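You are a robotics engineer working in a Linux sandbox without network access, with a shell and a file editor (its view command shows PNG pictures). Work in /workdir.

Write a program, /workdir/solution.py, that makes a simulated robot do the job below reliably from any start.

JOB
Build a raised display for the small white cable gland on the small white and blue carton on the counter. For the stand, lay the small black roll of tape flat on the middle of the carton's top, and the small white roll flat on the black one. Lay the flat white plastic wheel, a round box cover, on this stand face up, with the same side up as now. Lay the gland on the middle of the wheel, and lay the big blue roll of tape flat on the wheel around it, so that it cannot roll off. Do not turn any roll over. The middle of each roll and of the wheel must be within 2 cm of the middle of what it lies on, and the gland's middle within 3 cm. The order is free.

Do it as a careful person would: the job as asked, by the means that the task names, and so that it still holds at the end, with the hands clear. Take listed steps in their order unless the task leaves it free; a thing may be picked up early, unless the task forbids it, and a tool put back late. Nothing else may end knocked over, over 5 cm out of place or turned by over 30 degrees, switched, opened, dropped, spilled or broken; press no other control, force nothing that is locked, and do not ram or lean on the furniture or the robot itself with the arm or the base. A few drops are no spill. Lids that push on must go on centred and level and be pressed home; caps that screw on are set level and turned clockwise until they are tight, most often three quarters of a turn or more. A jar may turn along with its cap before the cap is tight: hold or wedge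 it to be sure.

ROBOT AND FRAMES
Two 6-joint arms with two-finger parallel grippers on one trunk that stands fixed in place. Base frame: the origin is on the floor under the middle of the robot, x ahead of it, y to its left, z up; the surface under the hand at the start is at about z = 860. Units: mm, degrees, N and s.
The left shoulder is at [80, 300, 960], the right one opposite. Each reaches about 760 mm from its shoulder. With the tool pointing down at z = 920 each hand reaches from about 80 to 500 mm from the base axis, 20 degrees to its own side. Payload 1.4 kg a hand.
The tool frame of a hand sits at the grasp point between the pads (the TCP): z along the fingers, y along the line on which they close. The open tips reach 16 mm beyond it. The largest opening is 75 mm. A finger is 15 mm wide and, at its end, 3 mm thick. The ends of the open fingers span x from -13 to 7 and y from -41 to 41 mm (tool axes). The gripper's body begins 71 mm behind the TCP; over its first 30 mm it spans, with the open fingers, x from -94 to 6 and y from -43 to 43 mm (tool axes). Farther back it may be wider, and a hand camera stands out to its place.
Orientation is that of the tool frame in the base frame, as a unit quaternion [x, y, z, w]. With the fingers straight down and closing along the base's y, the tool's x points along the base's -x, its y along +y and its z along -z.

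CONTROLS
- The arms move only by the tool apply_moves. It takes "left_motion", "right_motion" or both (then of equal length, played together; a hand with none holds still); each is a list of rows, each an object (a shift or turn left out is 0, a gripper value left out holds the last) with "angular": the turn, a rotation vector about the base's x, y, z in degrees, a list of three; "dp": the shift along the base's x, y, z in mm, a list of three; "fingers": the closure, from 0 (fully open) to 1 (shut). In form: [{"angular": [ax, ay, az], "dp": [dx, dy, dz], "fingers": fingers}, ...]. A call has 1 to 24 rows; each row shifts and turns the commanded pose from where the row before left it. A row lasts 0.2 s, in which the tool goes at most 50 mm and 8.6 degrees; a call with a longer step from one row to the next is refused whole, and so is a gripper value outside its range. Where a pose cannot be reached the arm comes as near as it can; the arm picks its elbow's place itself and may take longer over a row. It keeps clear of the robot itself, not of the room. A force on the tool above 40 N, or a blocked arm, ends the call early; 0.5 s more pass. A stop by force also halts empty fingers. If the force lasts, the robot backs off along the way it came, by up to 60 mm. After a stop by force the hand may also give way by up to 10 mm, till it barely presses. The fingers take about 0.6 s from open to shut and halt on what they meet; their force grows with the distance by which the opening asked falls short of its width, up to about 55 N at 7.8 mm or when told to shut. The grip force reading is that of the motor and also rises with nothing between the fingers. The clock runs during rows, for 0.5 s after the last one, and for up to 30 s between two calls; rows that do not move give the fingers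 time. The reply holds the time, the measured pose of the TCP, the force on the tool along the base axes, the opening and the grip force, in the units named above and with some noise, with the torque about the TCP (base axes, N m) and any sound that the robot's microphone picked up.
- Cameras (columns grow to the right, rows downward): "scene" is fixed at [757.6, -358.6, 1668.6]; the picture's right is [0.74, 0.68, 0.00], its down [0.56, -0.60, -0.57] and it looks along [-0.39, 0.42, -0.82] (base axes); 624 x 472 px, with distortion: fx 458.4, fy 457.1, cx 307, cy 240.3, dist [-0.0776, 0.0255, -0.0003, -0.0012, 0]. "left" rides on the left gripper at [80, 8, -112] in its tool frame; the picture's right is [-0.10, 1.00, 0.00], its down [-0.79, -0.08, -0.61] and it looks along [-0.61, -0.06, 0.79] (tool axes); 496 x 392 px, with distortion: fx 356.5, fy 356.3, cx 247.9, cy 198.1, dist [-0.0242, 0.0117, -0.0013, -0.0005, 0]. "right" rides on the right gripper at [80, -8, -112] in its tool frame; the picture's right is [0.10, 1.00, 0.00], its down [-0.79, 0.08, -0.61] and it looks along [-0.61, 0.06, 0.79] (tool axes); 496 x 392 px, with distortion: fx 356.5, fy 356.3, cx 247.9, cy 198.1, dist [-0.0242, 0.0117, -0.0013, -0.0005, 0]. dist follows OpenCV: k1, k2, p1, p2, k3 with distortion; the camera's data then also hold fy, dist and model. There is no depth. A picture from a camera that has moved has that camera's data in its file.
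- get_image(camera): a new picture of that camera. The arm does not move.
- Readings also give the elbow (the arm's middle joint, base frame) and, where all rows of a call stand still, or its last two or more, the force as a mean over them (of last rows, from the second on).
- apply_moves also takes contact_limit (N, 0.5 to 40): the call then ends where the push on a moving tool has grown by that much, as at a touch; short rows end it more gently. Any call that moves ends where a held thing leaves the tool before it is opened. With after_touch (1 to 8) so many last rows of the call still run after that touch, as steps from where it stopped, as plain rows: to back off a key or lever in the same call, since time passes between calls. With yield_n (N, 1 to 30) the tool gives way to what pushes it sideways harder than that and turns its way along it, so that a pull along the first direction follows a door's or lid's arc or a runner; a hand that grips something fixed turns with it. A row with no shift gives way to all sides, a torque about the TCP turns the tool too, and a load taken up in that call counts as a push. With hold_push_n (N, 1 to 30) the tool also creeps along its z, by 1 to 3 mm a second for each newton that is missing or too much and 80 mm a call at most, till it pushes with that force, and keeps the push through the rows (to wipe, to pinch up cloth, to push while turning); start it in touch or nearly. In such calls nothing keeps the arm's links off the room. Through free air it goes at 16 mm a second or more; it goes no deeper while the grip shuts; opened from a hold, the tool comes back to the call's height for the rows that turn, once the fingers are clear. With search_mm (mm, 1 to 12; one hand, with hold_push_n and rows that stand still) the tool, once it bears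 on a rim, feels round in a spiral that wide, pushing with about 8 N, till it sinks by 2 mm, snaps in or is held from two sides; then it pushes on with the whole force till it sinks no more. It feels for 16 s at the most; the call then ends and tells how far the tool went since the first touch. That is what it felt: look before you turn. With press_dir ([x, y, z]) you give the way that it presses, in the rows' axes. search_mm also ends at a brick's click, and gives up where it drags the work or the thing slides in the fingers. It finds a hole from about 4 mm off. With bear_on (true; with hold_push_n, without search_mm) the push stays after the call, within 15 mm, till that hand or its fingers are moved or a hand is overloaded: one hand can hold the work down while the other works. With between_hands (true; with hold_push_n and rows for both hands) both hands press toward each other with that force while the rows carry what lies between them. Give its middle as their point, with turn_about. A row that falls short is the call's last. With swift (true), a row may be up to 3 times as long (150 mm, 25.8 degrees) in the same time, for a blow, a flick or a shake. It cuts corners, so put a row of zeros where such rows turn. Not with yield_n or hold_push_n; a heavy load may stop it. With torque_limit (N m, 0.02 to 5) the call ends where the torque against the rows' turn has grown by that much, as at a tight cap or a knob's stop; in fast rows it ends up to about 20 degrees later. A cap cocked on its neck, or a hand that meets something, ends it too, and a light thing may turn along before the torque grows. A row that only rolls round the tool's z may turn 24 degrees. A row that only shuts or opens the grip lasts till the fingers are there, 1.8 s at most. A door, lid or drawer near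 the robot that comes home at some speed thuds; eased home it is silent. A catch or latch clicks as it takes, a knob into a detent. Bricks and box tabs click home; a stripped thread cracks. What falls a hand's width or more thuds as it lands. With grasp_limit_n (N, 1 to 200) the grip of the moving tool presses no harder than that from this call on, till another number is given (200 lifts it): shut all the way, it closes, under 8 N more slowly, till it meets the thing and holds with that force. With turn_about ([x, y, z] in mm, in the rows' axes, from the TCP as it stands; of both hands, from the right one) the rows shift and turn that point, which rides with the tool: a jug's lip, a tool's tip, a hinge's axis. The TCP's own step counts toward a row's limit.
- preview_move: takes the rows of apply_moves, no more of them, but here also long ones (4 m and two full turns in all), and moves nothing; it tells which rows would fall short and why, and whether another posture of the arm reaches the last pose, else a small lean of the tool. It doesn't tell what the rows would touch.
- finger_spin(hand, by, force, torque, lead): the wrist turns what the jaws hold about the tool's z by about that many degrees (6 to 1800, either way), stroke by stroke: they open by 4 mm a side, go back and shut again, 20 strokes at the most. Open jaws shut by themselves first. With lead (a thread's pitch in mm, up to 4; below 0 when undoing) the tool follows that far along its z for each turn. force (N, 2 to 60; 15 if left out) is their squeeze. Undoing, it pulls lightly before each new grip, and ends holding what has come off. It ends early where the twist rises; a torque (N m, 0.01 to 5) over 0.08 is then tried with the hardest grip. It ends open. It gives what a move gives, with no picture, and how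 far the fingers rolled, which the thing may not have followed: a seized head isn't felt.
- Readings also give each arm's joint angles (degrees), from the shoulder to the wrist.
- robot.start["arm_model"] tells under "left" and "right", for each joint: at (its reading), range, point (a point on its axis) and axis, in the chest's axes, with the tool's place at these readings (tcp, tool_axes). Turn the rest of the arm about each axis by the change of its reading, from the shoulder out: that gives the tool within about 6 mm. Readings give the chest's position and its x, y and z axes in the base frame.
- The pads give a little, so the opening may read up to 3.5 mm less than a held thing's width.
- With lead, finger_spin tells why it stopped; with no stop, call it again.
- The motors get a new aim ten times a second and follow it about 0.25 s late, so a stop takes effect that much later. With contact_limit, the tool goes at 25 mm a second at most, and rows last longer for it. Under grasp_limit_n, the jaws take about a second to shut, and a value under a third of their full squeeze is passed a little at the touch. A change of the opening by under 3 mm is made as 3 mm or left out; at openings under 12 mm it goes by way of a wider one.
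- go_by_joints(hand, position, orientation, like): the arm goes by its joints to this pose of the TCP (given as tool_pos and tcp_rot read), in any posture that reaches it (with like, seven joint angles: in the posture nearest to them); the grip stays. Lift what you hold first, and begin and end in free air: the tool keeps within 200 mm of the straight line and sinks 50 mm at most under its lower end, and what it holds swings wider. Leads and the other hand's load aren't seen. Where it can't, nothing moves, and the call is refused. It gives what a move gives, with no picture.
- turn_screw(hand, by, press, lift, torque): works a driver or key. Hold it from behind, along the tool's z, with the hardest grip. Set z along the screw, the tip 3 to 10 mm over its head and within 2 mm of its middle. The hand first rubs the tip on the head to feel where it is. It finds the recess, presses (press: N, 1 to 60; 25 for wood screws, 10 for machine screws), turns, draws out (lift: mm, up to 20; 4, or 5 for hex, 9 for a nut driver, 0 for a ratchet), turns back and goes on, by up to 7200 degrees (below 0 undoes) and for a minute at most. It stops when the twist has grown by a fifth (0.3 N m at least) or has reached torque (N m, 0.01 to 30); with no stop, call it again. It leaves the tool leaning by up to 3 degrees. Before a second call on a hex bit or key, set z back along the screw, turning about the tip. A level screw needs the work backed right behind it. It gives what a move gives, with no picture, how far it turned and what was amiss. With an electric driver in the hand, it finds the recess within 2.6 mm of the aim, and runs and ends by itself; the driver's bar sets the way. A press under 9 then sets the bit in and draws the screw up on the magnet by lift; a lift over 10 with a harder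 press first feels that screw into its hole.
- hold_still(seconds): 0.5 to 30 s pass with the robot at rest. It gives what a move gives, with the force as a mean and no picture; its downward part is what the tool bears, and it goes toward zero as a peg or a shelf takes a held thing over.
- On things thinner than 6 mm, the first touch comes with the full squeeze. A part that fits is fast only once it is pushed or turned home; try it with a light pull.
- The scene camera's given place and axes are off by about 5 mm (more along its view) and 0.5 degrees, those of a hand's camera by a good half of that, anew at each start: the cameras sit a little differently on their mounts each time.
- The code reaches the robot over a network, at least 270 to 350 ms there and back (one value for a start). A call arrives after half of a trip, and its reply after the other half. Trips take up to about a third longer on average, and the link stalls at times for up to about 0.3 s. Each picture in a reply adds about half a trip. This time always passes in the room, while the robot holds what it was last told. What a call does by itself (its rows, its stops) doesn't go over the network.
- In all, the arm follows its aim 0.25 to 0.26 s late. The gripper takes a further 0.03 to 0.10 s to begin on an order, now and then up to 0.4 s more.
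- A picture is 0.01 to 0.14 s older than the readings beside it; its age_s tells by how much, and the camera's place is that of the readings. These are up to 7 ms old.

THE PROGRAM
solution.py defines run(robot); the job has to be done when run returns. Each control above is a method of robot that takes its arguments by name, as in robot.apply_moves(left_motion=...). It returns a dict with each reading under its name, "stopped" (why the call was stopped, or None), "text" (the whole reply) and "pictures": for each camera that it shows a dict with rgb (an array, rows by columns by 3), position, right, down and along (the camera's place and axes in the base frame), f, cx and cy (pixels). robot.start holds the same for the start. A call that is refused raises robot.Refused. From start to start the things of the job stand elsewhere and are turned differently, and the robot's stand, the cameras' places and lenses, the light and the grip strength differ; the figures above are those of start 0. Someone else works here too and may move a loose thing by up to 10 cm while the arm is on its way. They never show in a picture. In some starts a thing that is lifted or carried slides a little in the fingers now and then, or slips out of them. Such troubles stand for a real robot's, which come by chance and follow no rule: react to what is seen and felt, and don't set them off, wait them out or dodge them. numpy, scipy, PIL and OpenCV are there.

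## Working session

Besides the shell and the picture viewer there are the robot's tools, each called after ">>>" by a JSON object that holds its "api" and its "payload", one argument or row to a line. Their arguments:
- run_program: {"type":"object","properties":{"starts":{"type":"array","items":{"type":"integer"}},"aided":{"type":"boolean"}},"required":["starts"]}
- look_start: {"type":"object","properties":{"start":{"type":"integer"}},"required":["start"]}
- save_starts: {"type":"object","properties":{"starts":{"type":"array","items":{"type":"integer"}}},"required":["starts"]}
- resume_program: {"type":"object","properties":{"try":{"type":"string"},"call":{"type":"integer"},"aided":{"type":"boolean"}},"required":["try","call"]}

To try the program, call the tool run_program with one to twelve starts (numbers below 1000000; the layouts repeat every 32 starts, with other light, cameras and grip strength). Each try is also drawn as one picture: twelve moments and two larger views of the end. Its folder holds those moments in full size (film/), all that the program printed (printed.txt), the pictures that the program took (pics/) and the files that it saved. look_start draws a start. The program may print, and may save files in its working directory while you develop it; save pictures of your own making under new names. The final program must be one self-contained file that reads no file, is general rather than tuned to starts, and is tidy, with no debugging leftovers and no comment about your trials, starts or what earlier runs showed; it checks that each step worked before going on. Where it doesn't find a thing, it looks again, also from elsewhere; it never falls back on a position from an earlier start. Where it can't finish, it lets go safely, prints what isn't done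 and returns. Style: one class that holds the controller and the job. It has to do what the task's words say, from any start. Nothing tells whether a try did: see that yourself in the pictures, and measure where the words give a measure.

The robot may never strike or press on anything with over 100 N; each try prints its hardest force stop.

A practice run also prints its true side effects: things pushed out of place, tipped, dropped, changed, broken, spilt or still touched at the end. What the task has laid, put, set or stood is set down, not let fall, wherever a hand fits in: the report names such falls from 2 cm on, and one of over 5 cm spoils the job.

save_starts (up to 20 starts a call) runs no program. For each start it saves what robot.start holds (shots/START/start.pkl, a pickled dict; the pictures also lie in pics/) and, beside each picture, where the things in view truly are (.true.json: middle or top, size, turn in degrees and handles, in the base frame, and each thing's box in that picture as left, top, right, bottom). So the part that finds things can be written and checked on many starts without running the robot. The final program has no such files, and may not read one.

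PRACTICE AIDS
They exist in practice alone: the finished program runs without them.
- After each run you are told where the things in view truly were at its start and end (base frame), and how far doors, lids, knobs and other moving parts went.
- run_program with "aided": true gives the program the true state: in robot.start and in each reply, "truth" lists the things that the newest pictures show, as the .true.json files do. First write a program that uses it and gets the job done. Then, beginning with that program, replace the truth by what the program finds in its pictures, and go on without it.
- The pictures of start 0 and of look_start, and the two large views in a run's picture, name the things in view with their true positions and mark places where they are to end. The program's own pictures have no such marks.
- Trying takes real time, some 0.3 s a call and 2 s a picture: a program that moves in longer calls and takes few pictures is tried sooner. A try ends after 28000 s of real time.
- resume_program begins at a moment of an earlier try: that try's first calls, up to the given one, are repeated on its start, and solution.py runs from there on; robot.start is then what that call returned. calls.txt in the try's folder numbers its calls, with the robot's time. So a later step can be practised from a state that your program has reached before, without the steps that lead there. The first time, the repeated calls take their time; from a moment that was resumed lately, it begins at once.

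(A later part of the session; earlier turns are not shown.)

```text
truly, parts that move: remote forward button slides from 0 (shut) to 1 (open) mm: -0 at the start, -0 to -0 on the way, -0 at the end; remote play button slides from 0 (shut) to 1 (open) mm: -0 at the start, -0 to -0 on the way, -0 at the end; remote rewind button slides from 0 (shut) to 1 (open) mm: -0 at the start, -0 to -0 on the way, -0 at the end; remote plus button slides from 0 (shut) to 1 (open) mm: -0 at the start, -0 to -0 on the way, -0 at the end; remote zero button slides from 0 (shut) to 1 (open) mm: -0 at the start, -0 to -0 on the way, -0 at the end; remote minus button slides from 0 (shut) to 1 (open) mm: -0 at the start, -0 to -0 on the way, -0 at the end; remote nine button slides from 0 (shut) to 1 (open) mm: -0 at the start, -0 to -0 on the way, -0 at the end; remote eight button slides from 0 (shut) to 1 (open) mm: -0 at the start, -0 to -0 on the way, -0 at the end
Done. Off the middle: black roll 6 mm, white roll 1 mm, wheel 3 mm, blue roll 3 mm, gland 1 mm.

start 410: the program ran to its end; ended at 627 s after 312 calls; force stops 0; side effects: none; picture: runs/042_start410/film.png
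truly, at the start (base frame, mm): insulating tape middle [525.0, 59.0, 869.0], turned 165.0 degrees; network plug box middle [719.0, 44.0, 890.0], turned 96.0 degrees; insulating tape middle [623.0, 142.0, 869.0], turned 88.0 degrees; white junction box cover middle [520.0, -120.0, 863.0], turned -90.0 degrees; cable gland middle [668.0, 200.0, 870.0], turned -91.0 degrees; masking tape middle [687.0, -190.0, 872.0], turned -19.0 degrees; gland nut middle [638.0, 201.0, 868.0], turned -91.0 degrees; remote control middle [655.0, -406.0, 871.0], turned -92.0 degrees; remote all views button middle [680.0, -407.0, 882.0], slid to -0.0 (shut 0.0, open 2.0); remote power button middle [710.0, -397.0, 882.0], slid to -0.0 (shut 0.0, open 2.0); remote view button middle [710.0, -419.0, 882.0], slid to -0.0 (shut 0.0, open 2.0); left cupboard left door middle [472.0, 342.0, 448.0], turned to 0.0 degrees (shut 0.0, open 95.0)
truly, at the end (base frame, mm): network plug box middle [719.0, 44.0, 890.0], turned 96.0 degrees; white junction box cover middle [723.0, 42.0, 961.0], turned -65.0 degrees; cable gland middle [736.0, 39.0, 975.0], turned -110.0 degrees; masking tape middle [725.0, 42.0, 977.0], turned 6.0 degrees; first camera lead middle [-60.0, -564.0, 948.0]; first dome camera hood middle [-18.0, -702.0, 994.0], turned -90.0 degrees; first dome camera middle [-18.0, -702.0, 953.0], turned -90.0 degrees; remote control middle [655.0, -406.0, 871.0], turned -92.0 degrees; remote all views button middle [680.0, -407.0, 882.0], slid to -0.0 (shut 0.0, open 2.0)
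truly, parts that move: remote all views button slides from 0 (shut) to 2 (open) mm: -0 at the start, -0 to -0 on the way, -0 at the end; remote power button slides from 0 (shut) to 2 (open) mm: -0 at the start, -0 to -0 on the way, -0 at the end; remote view button slides from 0 (shut) to 2 (open) mm: -0 at the start, -0 to -0 on the way, -0 at the end; left cupboard left door turns from 0 (shut) to 95 (open) degrees: 0 at the start, 0 to 0 on the way, 0 at the end; remote eight button slides from 0 (shut) to 1 (open) mm: -0 at the start, -0 to -0 on the way, -0 at the end; remote seven button slides from 0 (shut) to 1 (open) mm: -0 at the start, -0 to -0 on the way, -0 at the end; remote four button slides from 0 (shut) to 1 (open) mm: -0 at the start, -0 to -0 on the way, -0 at the end; remote one button slides from 0 (shut) to 1 (open) mm: -0 at the start, -0 to -0 on the way, -0 at the end
Setback: the white roll slipped out of the fingers.
Done. Off the middle: black roll 5 mm, white roll 2 mm, wheel 4 mm, blue roll 5 mm, gland 10 mm.

start 411: the program ran to its end; ended at 486 s after 253 calls; force stops 0; side effects: none; picture: runs/042_start411/film.png
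truly, at the start (base frame, mm): insulating tape middle [556.0, -20.0, 869.0], turned -55.0 degrees; network plug box middle [656.0, -72.0, 890.0], turned 97.0 degrees; insulating tape middle [431.0, 94.0, 869.0], turned -106.0 degrees; white junction box cover middle [470.0, -170.0, 863.0], turned -90.0 degrees; cable gland middle [618.0, 150.0, 870.0], turned -91.0 degrees; masking tape middle [693.0, -333.0, 872.0], turned -136.0 degrees; gland nut middle [588.0, 151.0, 868.0], turned -91.0 degrees; remote control middle [605.0, -456.0, 871.0], turned -92.0 degrees; remote all views button middle [630.0, -457.0, 882.0], slid to -0.0 (shut 0.0, open 2.0); remote power button middle [660.0, -447.0, 882.0], slid to -0.0 (shut 0.0, open 2.0); left cupboard left door middle [422.0, 292.0, 448.0], turned to 0.0 degrees (shut 0.0, open 95.0)
truly, at the end (base frame, mm): insulating tape middle [659.0, -72.0, 929.0], turned -64.0 degrees; network plug box middle [656.0, -72.0, 890.0], turned 97.0 degrees; white junction box cover middle [658.0, -72.0, 961.0], turned -62.0 degrees; cable gland middle [668.0, -78.0, 975.0], turned -124.0 degrees; masking tape middle [658.0, -70.0, 977.0], turned -90.0 degrees; remote forward button middle [549.0, -467.0, 882.0], slid to -0.0 (shut 0.0, open 1.0); remote play button middle [549.0, -454.0, 882.0], slid to -0.0 (shut 0.0, open 1.0); remote rewind button middle [549.0, -441.0, 882.0], slid to -0.0 (shut 0.0, open 1.0); remote plus button middle [562.0, -467.0, 882.0], slid to -0.0 (shut 0.0, open 1.0); remote zero button middle [562.0, -454.0, 882.0], slid to -0.0 (shut 0.0, open 1.0); remote minus button middle [562.0, -442.0, 882.0], slid to -0.0 (shut 0.0, open 1.0); remote nine button middle [575.0, -468.0, 882.0], slid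 to -0.0 (shut 0.0, open 1.0); remote eight button middle [575.0, -455.0, 882.0], slid to -0.0 (shut 0.0, open 1.0); remote seven button middle [575.0, -442.0, 882.0], slid to -0.0 (shut 0.0, open 1.0); remote six button middle [588.0, -468.0, 882.0], slid to -0.0 (shut 0.0, open 1.0); remote five button middle [588.0, -455.0, 882.0], slid to -0.0 (shut 0.0, open 1.0)
truly, parts that move: remote all views button slides from 0 (shut) to 2 (open) mm: -0 at the start, -0 to -0 on the way, -0 at the end; remote power button slides from 0 (shut) to 2 (open) mm: -0 at the start, -0 to -0 on the way, -0 at the end; left cupboard left door turns from 0 (shut) to 95 (open) degrees: 0 at the start, 0 to 0 on the way, 0 at the end; first dome camera eyeball turns from 0 (shut) to 75 (open) degrees: 40 at the start, 40 to 40 on the way, 40 at the end; first dome camera lens barrel turns from -175 (shut) to 175 (open) degrees: -0 at the start, -0 to -0 on the way, -0 at the end; remote rewind button slides from 0 (shut) to 1 (open) mm: -0 at the start, -0 to -0 on the way, -0 at the end; remote view button slides from 0 (shut) to 2 (open) mm: -0 at the start, -0 to -0 on the way, -0 at the end; remote minus button slides from 0 (shut) to 1 (open) mm: -0 at the start, -0 to -0 on the way, -0 at the end
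Done. Off the middle: black roll 3 mm, white roll 1 mm, wheel 2 mm, blue roll 1 mm, gland 6 mm.
```

```bash
cd /workdir && md5sum solution.py dev/good_v25.py && wc -l solution.py && python3 -m py_compile solution.py && echo compiled && grep -n "^class \|^def \|^import \|^from " solution.py && grep -n -i "open(\|pickle\|truth\|imwrite\|np.save\|np.load\|debug" solution.py; grep -n "print(" solution.py; ls runs | tail -15; for s in 401 402 410; do echo == $s; cat runs/042_start$s/printed.txt | tail -20; done
```

```text
2c4fd6e9b99d55f2f2315deeb607151d  solution.py
2c4fd6e9b99d55f2f2315deeb607151d  dev/good_v25.py
1477 solution.py
compiled
7:import re
8:from itertools import product
9:from types import SimpleNamespace as Record
11:import cv2
12:import numpy as np
13:from numpy.linalg import inv, norm
14:from scipy.spatial.transform import Rotation
97:def turn(x=0.0, y=0.0, z=0.0):
101:def frame(position, axes=np.eye(3)):
107:def nudge(pose, step):
112:def shifted(pose, shift):
116:def apart(pose, origin):
122:def carry(pose, points):
126:def bearing(vector):
130:def towards(heading):
134:def attitude(heading, pitch, roll=0.0):
139:def shoulder(arm):
143:def links(arm, joints):
155:def joints_for(arm, pose):
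170:def joint_room(joints):
174:def drawn_in(arm, pose, elbow):
184:def true_pose(arm, reading, error):
200:def distance(points, solids):
219:def solid_of(name, pose, filled=False):
230:def rod(start, end, radius):
236:def circle(radius, height, count):
241:def underside(name):
247:def line_curve(start, end, spacing, weight=1.0):
253:def rim_curve(radius, height, eye, spacing, part='all', weight=1.0):
261:def flank_curves(radius, low, high, eye, spacing):
271:def outline(name, eye, spacing):
314:def project(view, points):
325:def inside(view, pixels):
329:def sample(image, pixels, method=cv2.INTER_LINEAR):
334:def edge_tensor(channels, valid):
342:def edge_field(tensor, knee=20.0):
347:def doubled(normals):
351:def make_view(camera, picture):
369:def curve_pixels(view, model, pose):
380:def nearest_edges(view, pixels, normals, span):
394:def pass_mark(fit):
399:def likely_steps(view, model, pose, cover):
423:def align(view, model, pose, step, mean, cover, spans):
445:class DisplayBuilder:
1476:def run(robot):
1469:                print(f'Setback: {trouble}.')
1471:            print(f'Not done: the {name} is not in its place on the {BASE_OF[name]}.')
1473:            print('Done. Off the middle: ' + ', '.join(f'{name} {self.offset(name):.0f} mm' for name in BASE_OF) + '.')
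041_start329
041_start350
041_start378
042_start400
042_start401
042_start402
042_start403
042_start404
042_start405
042_start406
042_start407
042_start408
042_start409
042_start410
042_start411
== 401
Setback: the white roll slipped out of the fingers.
Done. Off the middle: black roll 5 mm, white roll 2 mm, wheel 6 mm, blue roll 3 mm, gland 5 mm.
== 402
Setback: the blue roll slipped out of the fingers.
Done. Off the middle: black roll 3 mm, white roll 2 mm, wheel 3 mm, blue roll 3 mm, gland 7 mm.
== 410
Setback: the white roll slipped out of the fingers.
Done. Off the middle: black roll 5 mm, white roll 2 mm, wheel 4 mm, blue roll 5 mm, gland 10 mm.
```

View /workdir/runs/042_start401/film.png

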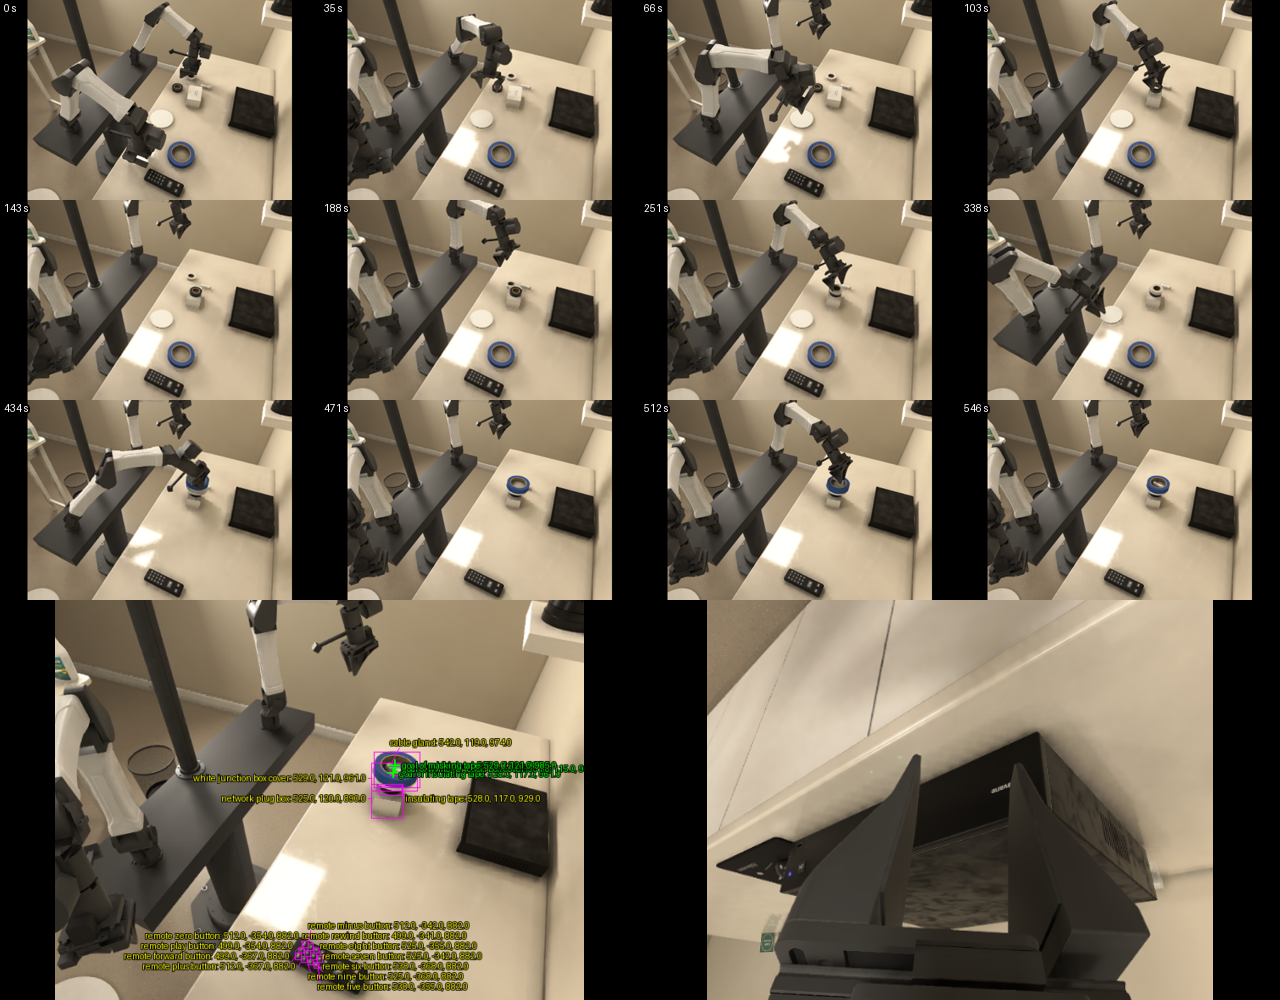

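View /workdir/runs/042_start402/film.png

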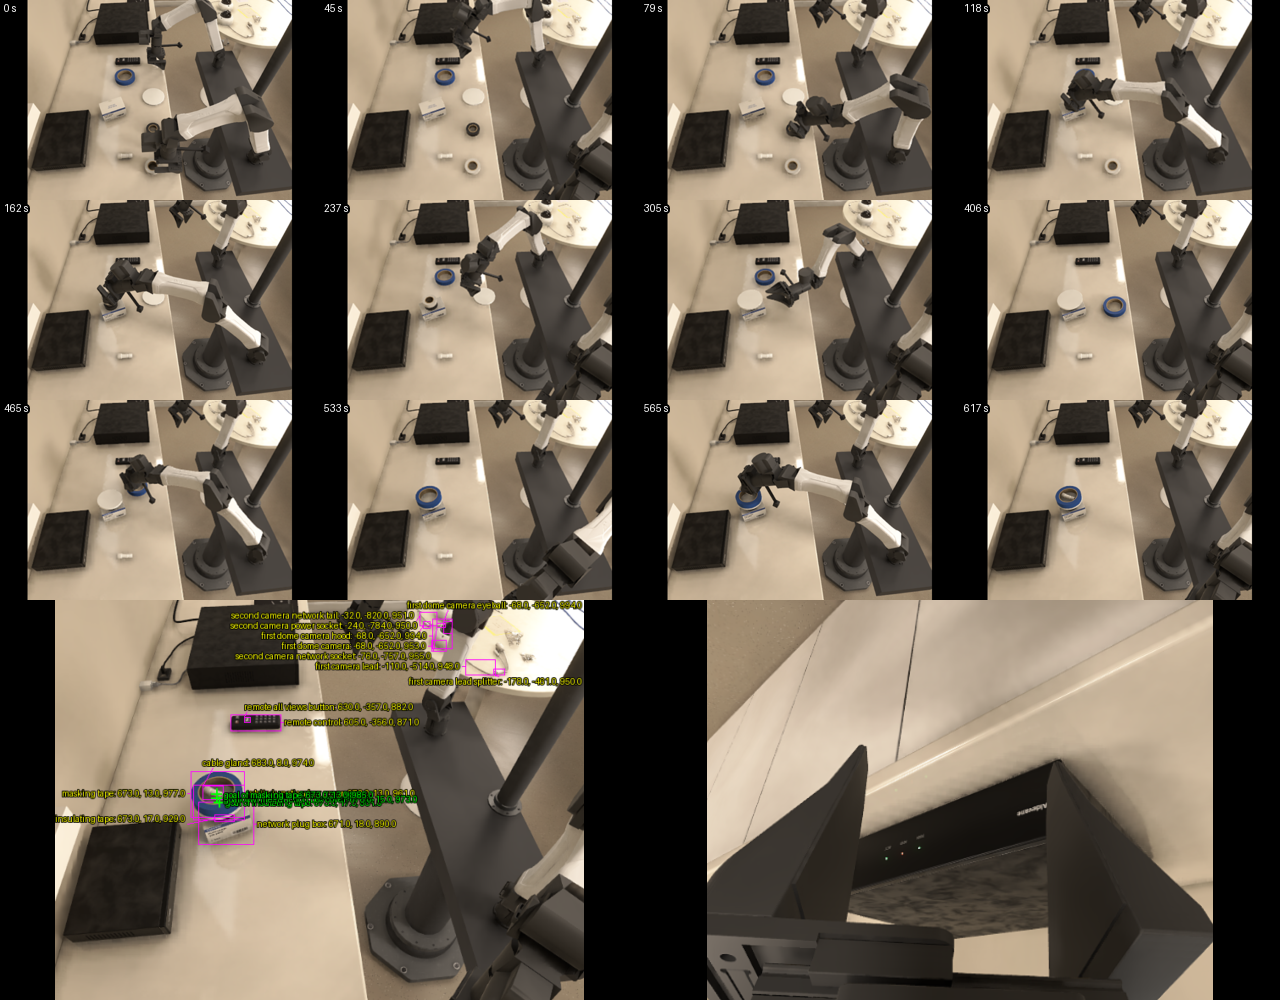

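View /workdir/runs/042_start410/film.png

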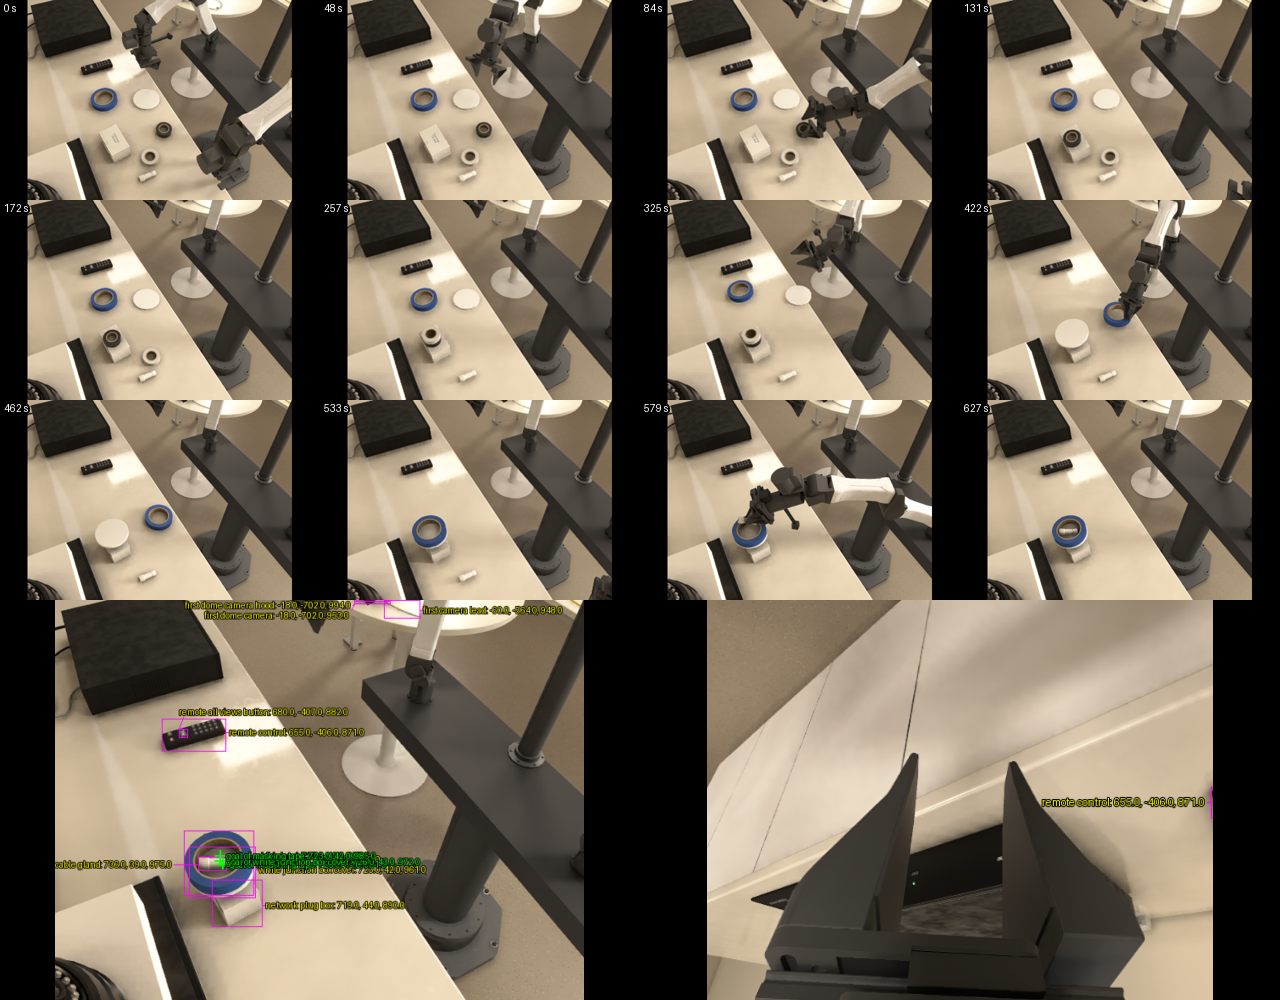

